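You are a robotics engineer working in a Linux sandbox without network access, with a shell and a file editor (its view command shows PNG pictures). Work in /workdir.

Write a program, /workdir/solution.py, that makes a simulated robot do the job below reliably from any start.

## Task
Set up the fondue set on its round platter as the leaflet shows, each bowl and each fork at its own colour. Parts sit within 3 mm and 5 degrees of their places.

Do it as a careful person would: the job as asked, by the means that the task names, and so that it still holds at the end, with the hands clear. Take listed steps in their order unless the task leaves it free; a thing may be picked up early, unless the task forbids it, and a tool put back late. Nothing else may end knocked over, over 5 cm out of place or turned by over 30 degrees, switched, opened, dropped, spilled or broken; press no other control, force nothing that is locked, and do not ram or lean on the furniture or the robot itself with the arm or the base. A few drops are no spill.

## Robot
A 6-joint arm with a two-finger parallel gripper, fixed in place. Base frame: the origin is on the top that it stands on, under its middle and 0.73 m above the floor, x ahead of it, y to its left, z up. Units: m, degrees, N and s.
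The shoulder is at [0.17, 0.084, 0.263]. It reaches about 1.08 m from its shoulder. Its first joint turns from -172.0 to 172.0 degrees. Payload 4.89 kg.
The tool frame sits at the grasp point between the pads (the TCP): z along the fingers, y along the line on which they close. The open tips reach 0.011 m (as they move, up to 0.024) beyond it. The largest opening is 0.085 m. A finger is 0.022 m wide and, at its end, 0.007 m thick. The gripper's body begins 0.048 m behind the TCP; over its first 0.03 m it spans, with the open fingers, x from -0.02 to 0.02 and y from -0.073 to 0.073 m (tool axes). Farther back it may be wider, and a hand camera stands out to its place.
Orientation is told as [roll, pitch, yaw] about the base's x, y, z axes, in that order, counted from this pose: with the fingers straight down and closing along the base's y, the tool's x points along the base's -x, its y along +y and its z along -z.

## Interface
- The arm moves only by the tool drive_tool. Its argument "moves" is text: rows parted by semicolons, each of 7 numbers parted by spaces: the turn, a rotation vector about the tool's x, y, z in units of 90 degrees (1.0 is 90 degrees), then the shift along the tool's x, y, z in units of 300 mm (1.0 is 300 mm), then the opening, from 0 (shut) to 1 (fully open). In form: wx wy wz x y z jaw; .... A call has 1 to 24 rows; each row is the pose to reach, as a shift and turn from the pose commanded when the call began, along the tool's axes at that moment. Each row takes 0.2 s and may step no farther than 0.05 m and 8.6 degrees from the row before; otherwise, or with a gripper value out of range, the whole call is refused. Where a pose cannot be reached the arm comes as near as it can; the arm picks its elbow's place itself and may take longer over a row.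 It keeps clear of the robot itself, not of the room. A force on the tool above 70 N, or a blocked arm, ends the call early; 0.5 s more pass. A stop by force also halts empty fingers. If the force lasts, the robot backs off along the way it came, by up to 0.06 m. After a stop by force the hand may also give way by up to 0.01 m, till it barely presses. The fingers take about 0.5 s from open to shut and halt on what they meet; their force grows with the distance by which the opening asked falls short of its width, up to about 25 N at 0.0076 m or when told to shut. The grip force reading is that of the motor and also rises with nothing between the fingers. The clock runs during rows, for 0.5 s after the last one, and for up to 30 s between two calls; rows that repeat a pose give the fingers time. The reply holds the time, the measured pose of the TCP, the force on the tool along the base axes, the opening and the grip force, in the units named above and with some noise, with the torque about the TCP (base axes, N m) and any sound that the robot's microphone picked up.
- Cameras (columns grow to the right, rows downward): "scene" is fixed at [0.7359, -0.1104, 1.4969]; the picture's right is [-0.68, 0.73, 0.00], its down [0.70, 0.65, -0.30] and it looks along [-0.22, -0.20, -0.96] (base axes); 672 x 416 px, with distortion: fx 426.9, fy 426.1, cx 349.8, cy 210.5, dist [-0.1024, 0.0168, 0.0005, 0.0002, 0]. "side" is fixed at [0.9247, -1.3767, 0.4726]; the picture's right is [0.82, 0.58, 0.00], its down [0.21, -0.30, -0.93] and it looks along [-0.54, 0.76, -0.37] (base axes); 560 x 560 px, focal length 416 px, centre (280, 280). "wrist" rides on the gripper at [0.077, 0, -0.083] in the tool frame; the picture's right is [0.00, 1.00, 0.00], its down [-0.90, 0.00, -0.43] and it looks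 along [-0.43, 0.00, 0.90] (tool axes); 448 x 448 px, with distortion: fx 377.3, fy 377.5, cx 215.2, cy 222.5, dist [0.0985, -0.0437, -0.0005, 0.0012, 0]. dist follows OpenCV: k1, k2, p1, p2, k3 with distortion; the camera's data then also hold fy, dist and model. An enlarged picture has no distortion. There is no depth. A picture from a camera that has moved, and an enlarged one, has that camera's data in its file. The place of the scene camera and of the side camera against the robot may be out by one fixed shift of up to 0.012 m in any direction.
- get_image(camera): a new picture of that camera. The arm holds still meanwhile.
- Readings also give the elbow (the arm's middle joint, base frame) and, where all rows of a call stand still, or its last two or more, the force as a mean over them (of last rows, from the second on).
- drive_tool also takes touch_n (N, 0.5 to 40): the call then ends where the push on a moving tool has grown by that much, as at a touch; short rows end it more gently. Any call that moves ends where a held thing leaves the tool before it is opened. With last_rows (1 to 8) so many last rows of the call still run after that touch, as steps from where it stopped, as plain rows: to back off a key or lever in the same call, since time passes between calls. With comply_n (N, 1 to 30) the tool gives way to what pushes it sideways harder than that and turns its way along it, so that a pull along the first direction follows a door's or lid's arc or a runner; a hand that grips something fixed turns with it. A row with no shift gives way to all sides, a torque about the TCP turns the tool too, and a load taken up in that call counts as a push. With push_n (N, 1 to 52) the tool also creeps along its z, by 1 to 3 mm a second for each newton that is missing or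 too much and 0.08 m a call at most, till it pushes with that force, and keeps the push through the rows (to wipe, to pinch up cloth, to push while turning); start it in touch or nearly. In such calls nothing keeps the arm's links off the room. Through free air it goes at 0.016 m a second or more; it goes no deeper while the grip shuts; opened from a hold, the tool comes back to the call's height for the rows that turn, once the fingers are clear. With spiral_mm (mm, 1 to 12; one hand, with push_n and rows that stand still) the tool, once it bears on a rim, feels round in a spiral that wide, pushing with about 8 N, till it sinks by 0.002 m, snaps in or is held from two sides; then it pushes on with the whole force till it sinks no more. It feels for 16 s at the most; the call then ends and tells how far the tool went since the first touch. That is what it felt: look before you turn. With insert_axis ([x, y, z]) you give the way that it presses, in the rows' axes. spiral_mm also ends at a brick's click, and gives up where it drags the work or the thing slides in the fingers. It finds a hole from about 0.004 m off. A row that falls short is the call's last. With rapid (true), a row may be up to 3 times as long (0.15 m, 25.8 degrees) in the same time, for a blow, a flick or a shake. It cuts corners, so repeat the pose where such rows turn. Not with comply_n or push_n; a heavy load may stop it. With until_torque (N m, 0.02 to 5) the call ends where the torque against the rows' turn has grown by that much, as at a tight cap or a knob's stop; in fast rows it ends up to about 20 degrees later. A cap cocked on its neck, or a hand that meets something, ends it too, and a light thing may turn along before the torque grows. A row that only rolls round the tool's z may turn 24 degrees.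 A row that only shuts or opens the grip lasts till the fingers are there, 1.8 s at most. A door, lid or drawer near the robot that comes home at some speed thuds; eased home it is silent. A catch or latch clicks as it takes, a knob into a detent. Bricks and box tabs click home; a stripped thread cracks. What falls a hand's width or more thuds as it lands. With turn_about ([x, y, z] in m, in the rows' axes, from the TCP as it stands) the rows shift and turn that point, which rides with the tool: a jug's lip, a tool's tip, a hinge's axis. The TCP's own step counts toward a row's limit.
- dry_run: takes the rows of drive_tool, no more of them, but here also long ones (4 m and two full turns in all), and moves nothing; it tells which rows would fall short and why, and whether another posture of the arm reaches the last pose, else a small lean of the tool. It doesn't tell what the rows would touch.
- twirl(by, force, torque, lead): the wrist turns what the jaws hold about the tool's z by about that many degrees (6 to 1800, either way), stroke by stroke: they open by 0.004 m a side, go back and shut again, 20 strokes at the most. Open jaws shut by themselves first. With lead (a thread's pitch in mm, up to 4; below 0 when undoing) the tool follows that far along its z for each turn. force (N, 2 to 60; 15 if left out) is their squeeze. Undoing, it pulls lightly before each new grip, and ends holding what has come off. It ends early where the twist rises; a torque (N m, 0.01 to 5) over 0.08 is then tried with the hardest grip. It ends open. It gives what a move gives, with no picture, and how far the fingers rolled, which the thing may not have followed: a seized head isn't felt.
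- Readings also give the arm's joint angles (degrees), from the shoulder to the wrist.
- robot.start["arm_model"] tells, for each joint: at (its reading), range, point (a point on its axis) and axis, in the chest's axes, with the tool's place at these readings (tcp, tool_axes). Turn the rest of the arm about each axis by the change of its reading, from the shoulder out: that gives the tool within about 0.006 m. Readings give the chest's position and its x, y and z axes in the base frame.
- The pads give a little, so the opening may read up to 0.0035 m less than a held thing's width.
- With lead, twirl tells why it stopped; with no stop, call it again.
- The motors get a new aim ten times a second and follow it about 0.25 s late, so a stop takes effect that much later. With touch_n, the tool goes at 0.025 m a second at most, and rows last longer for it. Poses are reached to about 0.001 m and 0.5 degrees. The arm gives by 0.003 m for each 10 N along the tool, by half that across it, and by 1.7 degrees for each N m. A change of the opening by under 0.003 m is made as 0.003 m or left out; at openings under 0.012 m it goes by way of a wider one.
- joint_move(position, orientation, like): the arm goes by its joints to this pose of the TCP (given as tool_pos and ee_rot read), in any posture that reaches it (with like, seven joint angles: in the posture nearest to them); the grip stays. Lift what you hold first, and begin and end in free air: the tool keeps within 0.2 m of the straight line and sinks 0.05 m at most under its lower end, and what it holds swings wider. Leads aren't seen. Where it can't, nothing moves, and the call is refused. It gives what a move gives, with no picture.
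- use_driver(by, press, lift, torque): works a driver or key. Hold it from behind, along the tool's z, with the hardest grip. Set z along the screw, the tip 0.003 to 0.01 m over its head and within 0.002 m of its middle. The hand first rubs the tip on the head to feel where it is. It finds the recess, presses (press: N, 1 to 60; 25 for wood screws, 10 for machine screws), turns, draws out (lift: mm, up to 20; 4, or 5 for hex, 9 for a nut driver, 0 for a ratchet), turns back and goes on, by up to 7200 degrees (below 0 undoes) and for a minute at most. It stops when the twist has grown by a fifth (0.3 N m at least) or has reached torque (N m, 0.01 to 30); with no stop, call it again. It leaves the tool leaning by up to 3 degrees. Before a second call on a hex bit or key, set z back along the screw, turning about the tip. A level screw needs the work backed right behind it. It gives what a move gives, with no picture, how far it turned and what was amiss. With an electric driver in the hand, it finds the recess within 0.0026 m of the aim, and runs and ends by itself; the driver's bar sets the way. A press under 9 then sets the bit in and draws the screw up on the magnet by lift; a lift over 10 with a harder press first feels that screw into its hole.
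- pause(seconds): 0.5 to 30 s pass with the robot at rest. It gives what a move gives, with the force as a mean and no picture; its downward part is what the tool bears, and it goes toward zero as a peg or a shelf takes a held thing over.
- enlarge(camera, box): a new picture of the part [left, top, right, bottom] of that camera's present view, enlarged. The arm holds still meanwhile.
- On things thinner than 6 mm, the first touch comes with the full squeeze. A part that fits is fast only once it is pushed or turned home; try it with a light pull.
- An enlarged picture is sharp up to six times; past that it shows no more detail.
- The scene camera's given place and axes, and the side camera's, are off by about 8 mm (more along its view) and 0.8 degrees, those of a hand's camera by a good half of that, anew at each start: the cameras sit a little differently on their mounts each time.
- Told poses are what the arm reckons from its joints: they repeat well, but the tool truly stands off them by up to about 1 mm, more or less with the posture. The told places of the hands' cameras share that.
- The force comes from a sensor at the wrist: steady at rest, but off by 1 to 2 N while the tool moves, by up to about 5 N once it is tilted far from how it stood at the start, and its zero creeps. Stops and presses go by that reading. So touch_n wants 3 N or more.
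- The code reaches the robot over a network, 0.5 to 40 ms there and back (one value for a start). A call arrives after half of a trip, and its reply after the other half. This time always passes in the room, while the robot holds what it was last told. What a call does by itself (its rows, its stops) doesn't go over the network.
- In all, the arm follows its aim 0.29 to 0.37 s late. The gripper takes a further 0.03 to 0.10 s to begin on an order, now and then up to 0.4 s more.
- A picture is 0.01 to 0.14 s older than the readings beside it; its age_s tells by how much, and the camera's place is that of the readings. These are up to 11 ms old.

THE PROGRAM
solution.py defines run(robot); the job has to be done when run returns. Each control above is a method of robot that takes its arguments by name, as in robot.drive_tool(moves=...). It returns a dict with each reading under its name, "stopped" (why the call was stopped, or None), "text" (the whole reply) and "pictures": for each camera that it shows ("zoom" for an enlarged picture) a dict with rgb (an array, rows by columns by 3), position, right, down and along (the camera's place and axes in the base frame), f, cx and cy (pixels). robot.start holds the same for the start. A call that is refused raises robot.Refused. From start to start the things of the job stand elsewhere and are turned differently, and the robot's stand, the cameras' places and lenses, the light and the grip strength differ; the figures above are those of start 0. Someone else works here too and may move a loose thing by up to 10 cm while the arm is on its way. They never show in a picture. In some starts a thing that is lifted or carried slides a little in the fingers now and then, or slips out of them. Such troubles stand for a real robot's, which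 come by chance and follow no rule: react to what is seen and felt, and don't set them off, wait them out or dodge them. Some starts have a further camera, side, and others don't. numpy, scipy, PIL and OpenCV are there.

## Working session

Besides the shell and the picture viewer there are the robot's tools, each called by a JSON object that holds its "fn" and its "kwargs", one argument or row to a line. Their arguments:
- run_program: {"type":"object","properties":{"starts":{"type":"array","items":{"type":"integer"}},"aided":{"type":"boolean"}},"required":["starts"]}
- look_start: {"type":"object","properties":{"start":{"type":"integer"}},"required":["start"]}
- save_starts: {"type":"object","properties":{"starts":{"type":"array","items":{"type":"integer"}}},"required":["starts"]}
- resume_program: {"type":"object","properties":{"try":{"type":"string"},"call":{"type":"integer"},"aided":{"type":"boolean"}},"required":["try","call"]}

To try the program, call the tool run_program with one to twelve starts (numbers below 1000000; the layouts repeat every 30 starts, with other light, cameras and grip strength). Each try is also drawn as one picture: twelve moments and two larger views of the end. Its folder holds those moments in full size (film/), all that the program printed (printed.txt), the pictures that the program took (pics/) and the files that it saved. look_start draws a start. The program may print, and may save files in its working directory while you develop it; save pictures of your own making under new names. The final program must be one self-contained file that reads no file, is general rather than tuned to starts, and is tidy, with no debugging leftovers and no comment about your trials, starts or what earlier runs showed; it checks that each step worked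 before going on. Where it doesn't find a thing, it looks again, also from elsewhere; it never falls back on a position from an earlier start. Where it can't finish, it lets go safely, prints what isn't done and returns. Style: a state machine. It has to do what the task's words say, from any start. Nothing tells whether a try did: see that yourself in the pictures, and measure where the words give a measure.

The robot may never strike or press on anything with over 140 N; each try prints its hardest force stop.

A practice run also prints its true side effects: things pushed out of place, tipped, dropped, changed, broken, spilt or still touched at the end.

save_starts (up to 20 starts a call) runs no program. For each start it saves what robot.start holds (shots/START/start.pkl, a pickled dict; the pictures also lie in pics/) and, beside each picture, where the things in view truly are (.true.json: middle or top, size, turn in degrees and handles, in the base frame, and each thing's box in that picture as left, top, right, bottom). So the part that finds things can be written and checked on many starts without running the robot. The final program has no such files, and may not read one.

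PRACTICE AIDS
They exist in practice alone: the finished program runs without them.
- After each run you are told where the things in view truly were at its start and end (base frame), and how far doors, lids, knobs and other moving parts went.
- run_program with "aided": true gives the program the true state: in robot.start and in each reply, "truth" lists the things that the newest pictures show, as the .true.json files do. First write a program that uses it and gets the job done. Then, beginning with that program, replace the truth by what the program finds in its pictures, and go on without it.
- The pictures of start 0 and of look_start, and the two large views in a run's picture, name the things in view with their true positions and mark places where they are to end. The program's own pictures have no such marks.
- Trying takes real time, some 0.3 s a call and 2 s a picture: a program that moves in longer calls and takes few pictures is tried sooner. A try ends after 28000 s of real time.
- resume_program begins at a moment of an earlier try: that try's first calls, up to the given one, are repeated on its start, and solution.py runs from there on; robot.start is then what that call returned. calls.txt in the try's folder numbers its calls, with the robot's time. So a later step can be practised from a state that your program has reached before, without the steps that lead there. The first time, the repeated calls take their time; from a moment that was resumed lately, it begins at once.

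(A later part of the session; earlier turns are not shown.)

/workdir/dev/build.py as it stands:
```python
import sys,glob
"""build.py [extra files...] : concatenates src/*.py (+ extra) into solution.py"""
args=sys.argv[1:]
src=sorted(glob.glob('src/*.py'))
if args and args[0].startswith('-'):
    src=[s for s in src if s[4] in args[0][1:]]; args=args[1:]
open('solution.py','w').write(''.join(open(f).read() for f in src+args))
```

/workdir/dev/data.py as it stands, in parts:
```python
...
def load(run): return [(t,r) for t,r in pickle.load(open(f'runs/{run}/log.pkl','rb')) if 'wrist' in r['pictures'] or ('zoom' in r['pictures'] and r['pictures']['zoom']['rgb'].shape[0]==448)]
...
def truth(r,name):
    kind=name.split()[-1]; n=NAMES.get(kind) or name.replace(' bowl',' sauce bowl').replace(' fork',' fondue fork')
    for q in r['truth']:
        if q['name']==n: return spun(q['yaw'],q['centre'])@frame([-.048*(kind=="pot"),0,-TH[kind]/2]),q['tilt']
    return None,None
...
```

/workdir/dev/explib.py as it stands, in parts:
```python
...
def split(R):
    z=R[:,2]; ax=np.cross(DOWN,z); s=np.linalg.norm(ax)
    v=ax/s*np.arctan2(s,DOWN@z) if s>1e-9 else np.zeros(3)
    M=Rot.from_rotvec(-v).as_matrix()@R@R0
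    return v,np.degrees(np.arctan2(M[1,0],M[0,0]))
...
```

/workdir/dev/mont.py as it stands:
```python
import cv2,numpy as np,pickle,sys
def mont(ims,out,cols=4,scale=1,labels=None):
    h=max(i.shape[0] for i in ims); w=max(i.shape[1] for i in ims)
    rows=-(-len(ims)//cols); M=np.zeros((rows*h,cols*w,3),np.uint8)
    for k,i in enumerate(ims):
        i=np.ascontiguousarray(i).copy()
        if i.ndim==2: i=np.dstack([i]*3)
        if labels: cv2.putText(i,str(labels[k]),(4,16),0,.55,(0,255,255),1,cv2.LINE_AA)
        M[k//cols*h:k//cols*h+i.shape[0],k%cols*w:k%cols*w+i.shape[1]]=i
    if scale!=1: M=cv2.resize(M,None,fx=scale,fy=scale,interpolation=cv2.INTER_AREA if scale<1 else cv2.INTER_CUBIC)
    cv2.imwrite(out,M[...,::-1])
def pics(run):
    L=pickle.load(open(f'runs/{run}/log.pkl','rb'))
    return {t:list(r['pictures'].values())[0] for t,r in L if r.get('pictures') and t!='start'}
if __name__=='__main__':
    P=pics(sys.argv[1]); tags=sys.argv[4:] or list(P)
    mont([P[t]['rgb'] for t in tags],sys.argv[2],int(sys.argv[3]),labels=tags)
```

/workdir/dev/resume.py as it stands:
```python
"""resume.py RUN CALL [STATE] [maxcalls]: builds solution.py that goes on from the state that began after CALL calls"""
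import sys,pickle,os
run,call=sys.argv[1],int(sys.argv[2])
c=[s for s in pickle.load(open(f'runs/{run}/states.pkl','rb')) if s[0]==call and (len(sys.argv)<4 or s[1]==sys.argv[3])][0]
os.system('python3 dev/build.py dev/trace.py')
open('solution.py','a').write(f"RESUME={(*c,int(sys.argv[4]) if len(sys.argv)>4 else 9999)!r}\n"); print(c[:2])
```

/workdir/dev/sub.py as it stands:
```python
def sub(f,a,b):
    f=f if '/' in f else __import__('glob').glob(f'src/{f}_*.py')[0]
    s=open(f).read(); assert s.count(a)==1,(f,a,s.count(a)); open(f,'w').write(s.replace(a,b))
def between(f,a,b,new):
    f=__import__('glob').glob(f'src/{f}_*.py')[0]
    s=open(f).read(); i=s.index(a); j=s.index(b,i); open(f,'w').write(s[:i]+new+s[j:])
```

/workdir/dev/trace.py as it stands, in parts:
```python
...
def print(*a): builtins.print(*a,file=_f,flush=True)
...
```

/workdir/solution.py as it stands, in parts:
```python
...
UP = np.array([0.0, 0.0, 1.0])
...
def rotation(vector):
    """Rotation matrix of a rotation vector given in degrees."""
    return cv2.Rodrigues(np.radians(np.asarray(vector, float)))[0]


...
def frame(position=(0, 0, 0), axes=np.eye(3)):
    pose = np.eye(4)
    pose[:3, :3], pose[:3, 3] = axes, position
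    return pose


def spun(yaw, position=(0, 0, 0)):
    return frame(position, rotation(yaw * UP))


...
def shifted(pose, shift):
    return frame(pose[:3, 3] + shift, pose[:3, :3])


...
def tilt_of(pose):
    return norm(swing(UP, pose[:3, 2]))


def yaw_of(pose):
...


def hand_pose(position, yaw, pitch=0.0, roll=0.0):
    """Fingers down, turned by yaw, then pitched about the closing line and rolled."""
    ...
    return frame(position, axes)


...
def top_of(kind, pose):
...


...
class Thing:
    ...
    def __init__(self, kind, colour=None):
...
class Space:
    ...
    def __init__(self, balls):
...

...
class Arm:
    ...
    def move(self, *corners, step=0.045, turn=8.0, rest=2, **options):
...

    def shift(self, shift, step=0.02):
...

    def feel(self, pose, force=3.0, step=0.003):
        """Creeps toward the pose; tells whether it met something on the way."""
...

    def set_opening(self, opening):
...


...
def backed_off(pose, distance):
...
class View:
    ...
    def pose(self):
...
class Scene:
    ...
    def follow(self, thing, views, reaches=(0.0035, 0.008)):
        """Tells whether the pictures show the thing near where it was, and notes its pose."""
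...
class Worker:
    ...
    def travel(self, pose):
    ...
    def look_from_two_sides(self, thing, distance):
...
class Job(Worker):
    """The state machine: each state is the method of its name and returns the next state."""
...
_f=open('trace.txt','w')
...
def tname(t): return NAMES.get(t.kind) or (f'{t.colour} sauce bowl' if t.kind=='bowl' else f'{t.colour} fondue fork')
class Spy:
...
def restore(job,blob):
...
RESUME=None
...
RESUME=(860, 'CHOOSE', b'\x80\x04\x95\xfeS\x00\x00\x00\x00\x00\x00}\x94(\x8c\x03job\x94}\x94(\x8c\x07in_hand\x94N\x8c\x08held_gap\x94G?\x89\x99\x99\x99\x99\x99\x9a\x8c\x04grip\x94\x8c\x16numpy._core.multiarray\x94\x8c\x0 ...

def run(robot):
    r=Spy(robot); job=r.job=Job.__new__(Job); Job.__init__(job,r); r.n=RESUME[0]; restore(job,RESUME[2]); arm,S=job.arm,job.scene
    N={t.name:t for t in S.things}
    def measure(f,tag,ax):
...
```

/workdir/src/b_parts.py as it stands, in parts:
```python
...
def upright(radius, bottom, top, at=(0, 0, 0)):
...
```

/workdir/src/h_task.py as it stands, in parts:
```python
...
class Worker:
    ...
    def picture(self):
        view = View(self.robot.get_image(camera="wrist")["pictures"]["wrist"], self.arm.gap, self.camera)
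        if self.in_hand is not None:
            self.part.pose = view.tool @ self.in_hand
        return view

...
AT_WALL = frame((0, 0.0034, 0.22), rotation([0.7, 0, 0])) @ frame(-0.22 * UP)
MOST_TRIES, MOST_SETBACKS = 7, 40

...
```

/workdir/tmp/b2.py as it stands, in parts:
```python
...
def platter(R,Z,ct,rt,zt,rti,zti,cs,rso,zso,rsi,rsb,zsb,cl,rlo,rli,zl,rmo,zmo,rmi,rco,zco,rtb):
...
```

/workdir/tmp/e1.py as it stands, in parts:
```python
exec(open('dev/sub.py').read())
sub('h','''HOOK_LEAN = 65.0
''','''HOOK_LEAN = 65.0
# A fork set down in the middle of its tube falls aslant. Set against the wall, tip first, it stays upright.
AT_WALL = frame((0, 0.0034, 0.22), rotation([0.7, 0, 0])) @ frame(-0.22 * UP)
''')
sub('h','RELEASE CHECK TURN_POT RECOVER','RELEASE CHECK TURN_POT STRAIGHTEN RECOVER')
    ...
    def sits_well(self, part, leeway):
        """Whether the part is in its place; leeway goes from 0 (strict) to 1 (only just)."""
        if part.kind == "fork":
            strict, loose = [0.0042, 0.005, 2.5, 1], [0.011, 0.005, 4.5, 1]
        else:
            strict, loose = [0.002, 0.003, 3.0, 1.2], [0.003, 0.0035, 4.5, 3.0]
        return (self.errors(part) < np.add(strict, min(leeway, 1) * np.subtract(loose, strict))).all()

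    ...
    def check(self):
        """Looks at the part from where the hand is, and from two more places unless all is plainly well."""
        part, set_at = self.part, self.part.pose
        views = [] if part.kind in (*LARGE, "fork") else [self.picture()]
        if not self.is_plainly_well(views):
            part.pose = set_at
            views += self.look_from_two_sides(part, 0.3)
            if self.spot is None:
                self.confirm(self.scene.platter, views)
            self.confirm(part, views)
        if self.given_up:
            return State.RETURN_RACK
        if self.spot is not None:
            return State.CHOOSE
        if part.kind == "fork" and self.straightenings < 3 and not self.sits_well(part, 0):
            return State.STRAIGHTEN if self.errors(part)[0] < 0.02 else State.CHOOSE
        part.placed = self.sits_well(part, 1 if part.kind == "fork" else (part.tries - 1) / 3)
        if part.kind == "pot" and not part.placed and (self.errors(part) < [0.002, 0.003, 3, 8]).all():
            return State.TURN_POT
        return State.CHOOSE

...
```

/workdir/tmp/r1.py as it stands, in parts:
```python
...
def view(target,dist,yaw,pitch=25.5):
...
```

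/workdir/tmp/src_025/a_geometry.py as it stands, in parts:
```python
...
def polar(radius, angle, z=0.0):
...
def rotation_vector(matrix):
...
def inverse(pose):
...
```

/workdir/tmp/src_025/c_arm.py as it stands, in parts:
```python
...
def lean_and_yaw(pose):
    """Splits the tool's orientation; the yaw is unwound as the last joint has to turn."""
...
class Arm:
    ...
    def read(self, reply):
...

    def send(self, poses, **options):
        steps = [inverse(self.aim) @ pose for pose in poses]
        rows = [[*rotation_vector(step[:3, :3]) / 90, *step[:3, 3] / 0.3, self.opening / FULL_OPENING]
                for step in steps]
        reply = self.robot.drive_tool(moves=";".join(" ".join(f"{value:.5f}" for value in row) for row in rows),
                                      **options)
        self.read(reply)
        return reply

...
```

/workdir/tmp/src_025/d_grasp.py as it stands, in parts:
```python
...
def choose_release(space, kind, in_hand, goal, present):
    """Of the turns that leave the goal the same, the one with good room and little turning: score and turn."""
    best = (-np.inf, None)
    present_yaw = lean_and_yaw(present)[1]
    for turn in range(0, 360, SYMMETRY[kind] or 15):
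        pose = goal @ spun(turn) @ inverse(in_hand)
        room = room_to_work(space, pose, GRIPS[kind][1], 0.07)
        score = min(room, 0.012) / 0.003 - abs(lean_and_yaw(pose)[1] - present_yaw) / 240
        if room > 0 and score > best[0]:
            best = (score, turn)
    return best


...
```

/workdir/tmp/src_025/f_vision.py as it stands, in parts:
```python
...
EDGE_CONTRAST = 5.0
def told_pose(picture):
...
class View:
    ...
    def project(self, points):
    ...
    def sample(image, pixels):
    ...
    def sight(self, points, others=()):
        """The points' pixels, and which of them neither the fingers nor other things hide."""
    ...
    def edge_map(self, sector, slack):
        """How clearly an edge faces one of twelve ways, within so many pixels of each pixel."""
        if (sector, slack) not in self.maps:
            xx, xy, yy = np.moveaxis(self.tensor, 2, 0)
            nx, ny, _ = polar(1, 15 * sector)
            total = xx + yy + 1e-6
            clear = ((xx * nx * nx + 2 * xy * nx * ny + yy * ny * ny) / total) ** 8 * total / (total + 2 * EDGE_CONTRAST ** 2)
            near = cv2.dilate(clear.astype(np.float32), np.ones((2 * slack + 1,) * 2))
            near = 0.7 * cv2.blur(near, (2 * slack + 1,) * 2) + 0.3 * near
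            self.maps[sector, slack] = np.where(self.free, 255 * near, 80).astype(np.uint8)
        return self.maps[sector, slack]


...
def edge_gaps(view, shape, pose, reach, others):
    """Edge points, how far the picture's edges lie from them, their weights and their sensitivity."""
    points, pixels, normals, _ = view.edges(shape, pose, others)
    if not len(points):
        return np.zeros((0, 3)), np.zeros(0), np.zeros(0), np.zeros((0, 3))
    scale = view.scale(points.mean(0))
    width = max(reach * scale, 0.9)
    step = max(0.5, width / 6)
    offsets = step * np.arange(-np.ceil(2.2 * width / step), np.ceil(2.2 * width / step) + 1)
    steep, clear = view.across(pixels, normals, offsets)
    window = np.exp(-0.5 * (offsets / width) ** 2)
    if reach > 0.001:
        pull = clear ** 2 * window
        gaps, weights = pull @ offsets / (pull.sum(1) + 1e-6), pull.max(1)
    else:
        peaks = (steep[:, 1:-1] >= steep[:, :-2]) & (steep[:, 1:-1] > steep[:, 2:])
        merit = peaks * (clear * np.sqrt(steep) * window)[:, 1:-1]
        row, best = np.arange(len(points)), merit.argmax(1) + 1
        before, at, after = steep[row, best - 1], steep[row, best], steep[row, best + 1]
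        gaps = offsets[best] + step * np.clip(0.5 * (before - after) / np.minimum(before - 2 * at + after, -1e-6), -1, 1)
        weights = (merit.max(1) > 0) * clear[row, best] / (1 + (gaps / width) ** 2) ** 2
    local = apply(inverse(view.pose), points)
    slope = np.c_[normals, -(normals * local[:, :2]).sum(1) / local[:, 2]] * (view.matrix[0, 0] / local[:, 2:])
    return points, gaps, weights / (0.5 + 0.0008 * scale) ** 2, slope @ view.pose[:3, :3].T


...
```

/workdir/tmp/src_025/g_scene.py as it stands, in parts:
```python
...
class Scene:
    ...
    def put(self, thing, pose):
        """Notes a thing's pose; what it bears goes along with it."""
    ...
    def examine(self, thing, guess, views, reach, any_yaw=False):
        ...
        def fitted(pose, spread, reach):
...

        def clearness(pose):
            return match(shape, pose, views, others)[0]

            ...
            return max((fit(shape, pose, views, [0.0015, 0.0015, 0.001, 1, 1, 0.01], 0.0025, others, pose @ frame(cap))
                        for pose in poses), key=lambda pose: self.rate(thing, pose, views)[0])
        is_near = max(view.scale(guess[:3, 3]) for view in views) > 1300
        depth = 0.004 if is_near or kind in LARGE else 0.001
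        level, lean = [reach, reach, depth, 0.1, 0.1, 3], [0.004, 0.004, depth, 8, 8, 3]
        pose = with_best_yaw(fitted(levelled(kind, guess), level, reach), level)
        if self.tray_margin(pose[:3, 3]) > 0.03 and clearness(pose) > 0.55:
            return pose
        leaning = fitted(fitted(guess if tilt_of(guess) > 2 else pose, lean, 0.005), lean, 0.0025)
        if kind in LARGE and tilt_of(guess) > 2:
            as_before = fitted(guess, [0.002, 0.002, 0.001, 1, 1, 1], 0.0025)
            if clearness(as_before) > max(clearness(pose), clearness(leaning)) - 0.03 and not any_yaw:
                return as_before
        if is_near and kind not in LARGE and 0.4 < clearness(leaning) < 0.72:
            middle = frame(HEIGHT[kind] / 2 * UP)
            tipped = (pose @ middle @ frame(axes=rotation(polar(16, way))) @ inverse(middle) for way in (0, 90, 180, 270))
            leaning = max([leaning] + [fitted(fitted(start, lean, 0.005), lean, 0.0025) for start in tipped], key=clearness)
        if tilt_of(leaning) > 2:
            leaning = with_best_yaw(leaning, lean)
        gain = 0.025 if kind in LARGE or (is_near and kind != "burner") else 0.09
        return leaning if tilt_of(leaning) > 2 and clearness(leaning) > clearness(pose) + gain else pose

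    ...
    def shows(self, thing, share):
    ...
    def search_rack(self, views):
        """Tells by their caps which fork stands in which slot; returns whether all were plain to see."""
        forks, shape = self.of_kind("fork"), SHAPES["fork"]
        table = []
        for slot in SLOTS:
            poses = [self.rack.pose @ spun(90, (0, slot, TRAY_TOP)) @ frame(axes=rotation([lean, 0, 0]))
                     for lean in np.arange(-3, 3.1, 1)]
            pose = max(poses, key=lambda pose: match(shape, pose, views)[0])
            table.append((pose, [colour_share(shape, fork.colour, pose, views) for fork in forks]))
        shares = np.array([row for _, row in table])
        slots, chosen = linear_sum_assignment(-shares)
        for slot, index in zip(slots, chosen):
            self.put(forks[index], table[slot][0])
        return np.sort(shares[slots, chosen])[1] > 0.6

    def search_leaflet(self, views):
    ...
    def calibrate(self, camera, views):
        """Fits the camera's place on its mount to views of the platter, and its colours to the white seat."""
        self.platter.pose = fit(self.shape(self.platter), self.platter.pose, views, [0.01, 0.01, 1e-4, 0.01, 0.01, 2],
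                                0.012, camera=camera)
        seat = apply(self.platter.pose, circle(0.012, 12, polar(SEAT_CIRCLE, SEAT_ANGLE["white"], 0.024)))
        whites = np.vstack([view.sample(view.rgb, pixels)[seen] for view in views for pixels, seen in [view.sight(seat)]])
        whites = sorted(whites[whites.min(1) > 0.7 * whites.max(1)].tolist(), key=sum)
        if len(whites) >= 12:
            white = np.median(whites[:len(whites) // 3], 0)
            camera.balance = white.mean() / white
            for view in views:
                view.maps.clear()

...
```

```bash
cd /workdir; cat > tmp/drift2.py <<'E'
exec(open('dev/data.py').read())
for run in sys.argv[1:]:
    L={int(t.split('_')[0]):r for t,r in pickle.load(open(f'runs/{run}/log.pkl','rb'))}
    A=[]
    for n,name,blob in pickle.load(open(f'runs/{run}/states.pkl','rb')):
        if n in L and 'wrist' in L[n]['pictures']:
            d=pickle.loads(blob); aim=d['aim']; p=L[n]['tool']; t=told_pose(L[n]['pictures']['wrist'])@inverse(d['camera']['mount'])
            f=lambda a,b:[*((a-b)[:3,3]*1000),*rotation_vector(a[:3,:3]@b[:3,:3].T)]
            A.append([f(p,aim),f(t,aim),f(t,p)])
    A=np.array(A)[-40:]; print(run,len(A))
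    for i,n in enumerate(('read-aim','cam-aim','cam-read')): print(n,A[:,i].mean(0),np.diff(A[:,i],axis=0).std(0)/1.414)
print(L[max(L)].keys())
E
python3 tmp/drift2.py 025_start95 025_start92 025_start93 025_start97
```

```text
025_start95 40
read-aim [ 1.05  0.16  0.01  0.05  0.01 -0.01] [0.22 0.22 0.4  0.08 0.1  0.11]
cam-aim [ 1.21  0.11 -0.1   0.06  0.05 -0.  ] [0.4  0.34 0.42 0.09 0.1  0.1 ]
cam-read [ 0.16 -0.05 -0.11  0.01  0.04  0.01] [0.3  0.31 0.16 0.04 0.04 0.03]
025_start92 40
read-aim [ 0.59 -0.18 -0.11 -0.05  0.    0.03] [0.2  0.21 0.25 0.07 0.07 0.09]
cam-aim [ 0.21 -0.34 -0.02 -0.07  0.02  0.01] [0.26 0.2  0.23 0.09 0.09 0.09]
cam-read [-0.37 -0.17  0.09 -0.02  0.02 -0.01] [0.28 0.18 0.15 0.05 0.05 0.02]
025_start93 40
read-aim [-0.75 -0.75  0.   -0.03  0.01 -0.12] [0.4  0.23 0.28 0.08 0.1  0.1 ]
cam-aim [-0.63 -1.02 -0.11 -0.01  0.04 -0.09] [0.58 0.39 0.28 0.08 0.09 0.1 ]
cam-read [ 0.12 -0.27 -0.11  0.03  0.03  0.03] [0.32 0.27 0.19 0.03 0.03 0.02]
025_start97 40
read-aim [ 0.35 -0.31  0.05 -0.01 -0.03  0.01] [0.19 0.25 0.22 0.1  0.1  0.12]
cam-aim [ 0.33 -0.43  0.15 -0.04  0.01  0.02] [0.32 0.23 0.22 0.11 0.1  0.11]
cam-read [-0.01 -0.12  0.11 -0.03  0.04  0.01] [0.22 0.2  0.13 0.03 0.02 0.03]
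dict_keys(['stopped', 'text', 'taken', 'truth', 'pictures', 'tool', 'gap'])
```

```bash
cd /workdir
cat > dev/exp_wall.py <<'E'

def run(robot):
    r=Spy(robot); job=r.job=Job.__new__(Job); Job.__init__(job,r); r.n=RESUME[0]; restore(job,RESUME[2]); arm,S=job.arm,job.scene
    N={t.name:t for t in S.things}
    def sync():
        d=[]
        for _ in range(3): arm.move(); d.append(arm.pose@inverse(arm.aim))
        arm.aim=frame(np.mean([(e@arm.aim)[:3,3] for e in d],0),rotation(np.mean([rotation_vector(e[:3,:3]) for e in d],0))@arm.aim[:3,:3])
    def measure(f,tag,ax):
        r.tag=tag; goal=S.goal(f); f.pose=frame(goal[:3,3],ax[:3,:3]); R=ax[:3,:3].T
        va=job.look_from_two_sides(f,.3); S.follow(S.platter,va); S.follow(f,va); ca=(R@(f.top-top_of('fork',S.goal(f))))[:2]*1000
        q=r.truth.get(tname(f))
        print(f"{tag}: {ca.round(1)} l{tilt_of(f.pose):.1f} t{q['tilt']} y{q['yaw']:.0f}")
    try:
      for name,yaw0,trials in PLAN:
        f=N[name]; job.part=f; ax=spun(yaw_of(S.platter.pose)-90+yaw0); measure(f,'asis',ax)
        for k,(yaw,h,back,press) in enumerate(trials):
            goal=S.goal(f); cap=.2215*UP; grip=hand_pose(cap,0)
            P=f.pose@grip
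            job.travel(backed_off(P,.06)); arm.set_opening(.025)
            if k%3==0: sync()
            arm.feel(P,5,.005); arm.set_opening(0)
            arm.shift(.004*UP,step=.002); ax=spun(yaw_of(S.platter.pose)-90+yaw)
            way=-ax[:3,0]
            def at(c,z): return frame(goal[:3,3]+z*UP+c*way,ax[:3,:3])@grip
            arm.move(at((h+back)/1000,.004),step=.002,turn=2)
            if back: arm.move(at(h/1000,.004))
            arm.feel(shifted(arm.aim,-.012*UP),step=.0015)
            if press: arm.shift(-press/1000*UP)
            arm.set_opening(.025); arm.move(backed_off(arm.aim,.06),step=.02)
            measure(f,f'y{yaw} h{h} b{back} p{press}',ax)
    except Exception: print(traceback.format_exc())
    _f.flush(); builtins.print(open('trace.txt').read())
PLAN=[('green fork',15,[(0,h,b,p) for h in (4,3.2,3.6) for b,p in ((0,0),(0,1),(.6,0),(.6,1),(0,0),(0,1),(.6,0),(.6,1))]+[(15,3.6,b,p) for b,p in ((0,0),(0,1),(.6,0),(.6,1))*2])]
E
python3 dev/resume.py 027_start95 860 CHOOSE; cat dev/exp_wall.py >> solution.py
```

```text
(860, 'CHOOSE')
```

{"fn": "resume_program", "kwargs": {
  "try": "027_start95",
  "call": 860,
  "aided": true
}}

```text
start 95: the program ran to its end; ended at 2457 s after 520 calls; force stops 0; side effects: none; picture: runs/030_start95/film.png
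truly, at the start (base frame, m): fondue platter middle [0.301, -0.483, 0.041], turned 86.0 degrees; spirit burner middle [0.531, -0.201, 0.015], turned 21.0 degrees; burner top middle [0.355, -0.263, 0.02], turned 90.0 degrees; iron pot stand middle [0.502, -0.759, 0.047], turned 40.0 degrees; fondue pot middle [0.167, -0.821, 0.051], turned 173.0 degrees; splash ring middle [0.432, -0.934, 0.022], turned 5.0 degrees; red sauce bowl middle [0.333, -0.109, 0.026], turned 179.0 degrees; red fondue fork middle [0.247, -0.17, 0.123], turned 90.0 degrees; yellow sauce bowl middle [0.443, -0.187, 0.026], turned 90.0 degrees; yellow fondue fork middle [0.246, -0.05, 0.123], turned 90.0 degrees; green sauce bowl middle [0.355, -0.035, 0.026], turned 90.0 degrees; green fondue fork middle [0.247, -0.25, 0.123], turned 90.0 degrees; blue sauce bowl middle [0.462, -0.019, 0.026], turned 73.0 degrees; blue fondue fork middle [0.247, -0.09, 0.123], turned 90.0 degrees; white sauce bowl middle [0.463, -0.109, 0.026], turned -82.0 degrees; white fondue fork middle [0.247, -0.13, 0.123], turned 90.0 degrees
truly, at the end (base frame, m): fondue platter middle [0.301, -0.483, 0.041], turned 86.0 degrees; spirit burner middle [0.301, -0.483, 0.037], turned 48.0 degrees; burner top middle [0.301, -0.484, 0.057], turned 86.0 degrees; iron pot stand middle [0.301, -0.484, 0.066], turned 86.0 degrees; fondue pot middle [0.328, -0.444, 0.145], turned 56.0 degrees; splash ring middle [0.301, -0.484, 0.195], turned 26.0 degrees; red sauce bowl middle [0.194, -0.477, 0.04], turned 86.0 degrees; red fondue fork middle [0.199, -0.414, 0.137], turned 82.0 degrees; yellow sauce bowl middle [0.252, -0.387, 0.04], turned 12.0 degrees; yellow fondue fork middle [0.305, -0.358, 0.137], turned 101.0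 degrees; green sauce bowl middle [0.361, -0.394, 0.04], turned 26.0 degrees; green fondue fork middle [0.409, -0.427, 0.137], turned 85.0 degrees; blue sauce bowl middle [0.409, -0.49, 0.04], turned 71.0 degrees; blue fondue fork middle [0.41, -0.553, 0.137], turned 101.0 degrees; white sauce bowl middle [0.35, -0.579, 0.04], turned -26.0 degrees; white fondue fork middle [0.293, -0.615, 0.137], turned 96.0 degrees
asis: [ 3.9 -0. ] l0.9 t1 y98
y0 h4 b0 p0: [-9.4  0.4] l2.2 t2 y83
y0 h4 b0 p1: [-4.  -0.1] l0.6 t1 y83
y0 h4 b0.6 p0: [-3.6 -0.8] l0.2 t1 y83
y0 h4 b0.6 p1: [-10.4  -0.1] l2.5 t3 y82
y0 h4 b0 p0: [-8.4  0.8] l1.9 t2 y81
y0 h4 b0 p1: [-4.3 -0.4] l0.7 t1 y81
y0 h4 b0.6 p0: [-4.2 -0.1] l0.6 t1 y81
y0 h4 b0.6 p1: [-16.7   0.2] l4.6 t5 y80
y0 h3.2 b0 p0: [16.7 -0.1] l4.7 t5 y80
y0 h3.2 b0 p1: [-4.2 -1.2] l0.7 t1 y78
y0 h3.2 b0.6 p0: [-6.6  0.7] l1.3 t1 y77
y0 h3.2 b0.6 p1: [-8.7 -6. ] l2.7 t3 y75
y0 h3.2 b0 p0: [-3.4 -0.6] l0.3 t1 y74
y0 h3.2 b0 p1: [-4.1 -0. ] l0.7 t1 y73
y0 h3.2 b0.6 p0: [-15.9   0.9] l4.4 t4 y72
y0 h3.2 b0.6 p1: [-15.4  -0.2] l4.2 t4 y72
y0 h3.6 b0 p0: [-1.8 -4.3] l1.1 t1 y73
y0 h3.6 b0 p1: [-7.4  5.4] l2.2 t2 y72
y0 h3.6 b0.6 p0: [-4.2 -0.3] l0.7 t1 y71
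y0 h3.6 b0.6 p1: [-4.6 -0.4] l0.8 t1 y70
y0 h3.6 b0 p0: [12.9 -7.1] l4.2 t4 y70
y0 h3.6 b0 p1: [-3.5 -0.3] l0.4 t1 y70
y0 h3.6 b0.6 p0: [-13.4   3.9] l3.8 t4 y70
y0 h3.6 b0.6 p1: [-4.3 -0.3] l0.5 t1 y70
y15 h3.6 b0 p0: [-16.2   4.6] l4.7 t5 y84
y15 h3.6 b0 p1: [-16.2   4.6] l4.6 t5 y84
y15 h3.6 b0.6 p0: [-9.4  3.2] l2.3 t2 y84
y15 h3.6 b0.6 p1: [-16.2   4.7] l4.6 t5 y85
y15 h3.6 b0 p0: [7.  9.9] l3.3 t3 y87
y15 h3.6 b0 p1: [-16.    4.4] l4.7 t5 y86
y15 h3.6 b0.6 p0: [-4.1 -0.4] l0.6 t1 y86
y15 h3.6 b0.6 p1: [-9.2  2.9] l2.3 t2 y85
```

```bash
cd /workdir
cat > tmp/e2.py <<'E'
exec(open('dev/sub.py').read())
sub('h','''Set against the wall, tip first, it stays upright.
AT_WALL = frame((0, 0.0034, 0.22), rotation([0.7, 0, 0])) @ frame(-0.22 * UP)
''','''Set flat against the wall, it stays upright.
AT_WALL = frame((0, 0.004, 0))
''')
sub('h','[0.0042, 0.005, 2.5, 1]','[0.0048, 0.005, 2.5, 1]')
sub('h','self.straightenings < 3','self.straightenings < MOST_STRAIGHTENINGS')
sub('h','MOST_TRIES, MOST_SETBACKS = 7, 40','MOST_TRIES, MOST_STRAIGHTENINGS, MOST_SETBACKS = 7, 5, 40')
sub('h','''self.arm.gap, self.camera)
        if self.in_hand is not None:
            self.part.pose''','''self.arm.gap, self.camera)
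        self.arm.correct_aim()
        if self.in_hand is not None:
            self.part.pose''')
sub('c','''    def send(self, poses, **options):''','''    def correct_aim(self):
        """Stops by touch leave the commanded pose a little unsure; the reading at rest helps to restore it."""
        self.aim = shifted(self.aim, 0.3 * (self.pose - self.aim)[:3, 3])

    def send(self, poses, **options):''')
sub('d','''        score = min(room, 0.012) / 0.003 - abs(lean_and_yaw(pose)[1] - present_yaw) / 240
''','''        askew = kind == "fork" and turn % 90 != 0
        score = min(room, 0.012) / 0.003 - abs(lean_and_yaw(pose)[1] - present_yaw) / 240 - askew
''')
E
python3 tmp/e2.py; awk 'length>120{print FILENAME": "FNR": "length}' src/*.py
```

```text
src/f_vision.py: 134: 126
src/f_vision.py: 187: 121
src/g_scene.py: 144: 122
src/g_scene.py: 145: 124
src/g_scene.py: 257: 122
```

```bash
cd /workdir; cat > tmp/e3.py <<'E'
exec(open('dev/sub.py').read())
sub('f','''            clear = ((xx * nx * nx + 2 * xy * nx * ny + yy * ny * ny) / total) ** 8 * total / (total + 2 * EDGE_CONTRAST ** 2)
''','''            facing = (xx * nx * nx + 2 * xy * nx * ny + yy * ny * ny) / total
            clear = facing ** 8 * total / (total + 2 * EDGE_CONTRAST ** 2)
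''')
sub('f','''        gaps = offsets[best] + step * np.clip(0.5 * (before - after) / np.minimum(before - 2 * at + after, -1e-6), -1, 1)
''','''        summit = 0.5 * (before - after) / np.minimum(before - 2 * at + after, -1e-6)
        gaps = offsets[best] + step * np.clip(summit, -1, 1)
''')
sub('g','''            tipped = (pose @ middle @ frame(axes=rotation(polar(16, way))) @ inverse(middle) for way in (0, 90, 180, 270))
            leaning = max([leaning] + [fitted(fitted(start, lean, 0.005), lean, 0.0025) for start in tipped], key=clearness)
''','''            tips = (middle @ frame(axes=rotation(polar(16, way))) @ inverse(middle) for way in (0, 90, 180, 270))
            leaning = max(leaning, *(fitted_leaning(pose @ tip) for tip in tips), key=clearness)
''')
sub('g','''        leaning = fitted(fitted(guess if tilt_of(guess) > 2 else pose, lean, 0.005), lean, 0.0025)
''','''        leaning = fitted_leaning(guess if tilt_of(guess) > 2 else pose)
''')
sub('g','''        def clearness(pose):
''','''        def fitted_leaning(pose):
            return fitted(fitted(pose, lean, 0.005), lean, 0.0025)

        def clearness(pose):
''')
sub('g','''        whites = np.vstack([view.sample(view.rgb, pixels)[seen] for view in views for pixels, seen in [view.sight(seat)]])
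''','''        whites = np.vstack([view.sample(view.rgb, view.project(seat))[view.sight(seat)[1]] for view in views])
''')
sub('g','''stands in which slot; returns whether all were plain to see."""''','''stands in which slot."""''')
sub('g','''        shares = np.array([row for _, row in table])
        slots, chosen = linear_sum_assignment(-shares)
        for slot, index in zip(slots, chosen):
            self.put(forks[index], table[slot][0])
        return np.sort(shares[slots, chosen])[1] > 0.6
''','''        for slot, index in zip(*linear_sum_assignment([shares for _, shares in table], maximize=True)):
            self.put(forks[index], table[slot][0])
''')
for name,doc in dict(find_rack="Looks over the table from ever other places till the forks' rack shows.",
  find_platter="Looks around the rack till the platter shows.",
  calibrate="Learns the camera's errors from several pictures of the platter, and finds the leaflet.",
  choose="Picks the next part of the leaflet's present step, or first makes room for it.",
  approach="Brings the open fingers over the part, following it if it has moved.",
  grasp="Goes in by touch and shuts the fingers on the part.",
  lift="Lifts the part clear and makes sure that it has come along.",
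  carry="Brings the part over its goal and makes sure that the goal is still there.",
  lower="Sets the part down by touch, and tries again if it stops too high or aside.",
  release="Lets go and backs off.",
  finish="Lets go of what is still held, clears the hand and tells what is not done.").items():
    sub('h',f'    def {name}(self):\n',f'    def {name}(self):\n        """{doc}"""\n')
sub('h',"Looks over the table from ever other places till","Looks over the table, from one place after another, till")
E
python3 tmp/e3.py; awk 'length>120{print FILENAME": "FNR": "length}' src/*.py; python3 dev/build.py dev/trace.py; python3 tmp/fake.py 2>&1 | tail -5
```

```text
undone: ['burner', 'top', 'red bowl', 'purple bowl', 'white bowl', 'blue bowl', 'yellow bowl', 'green bowl', 'stand', 'pot', 'ring', 'red fork', 'purple fork', 'white fork', 'blue fork', 'yellow fork', 'green fork'] setbacks 40 calls 13 t 0.0
```

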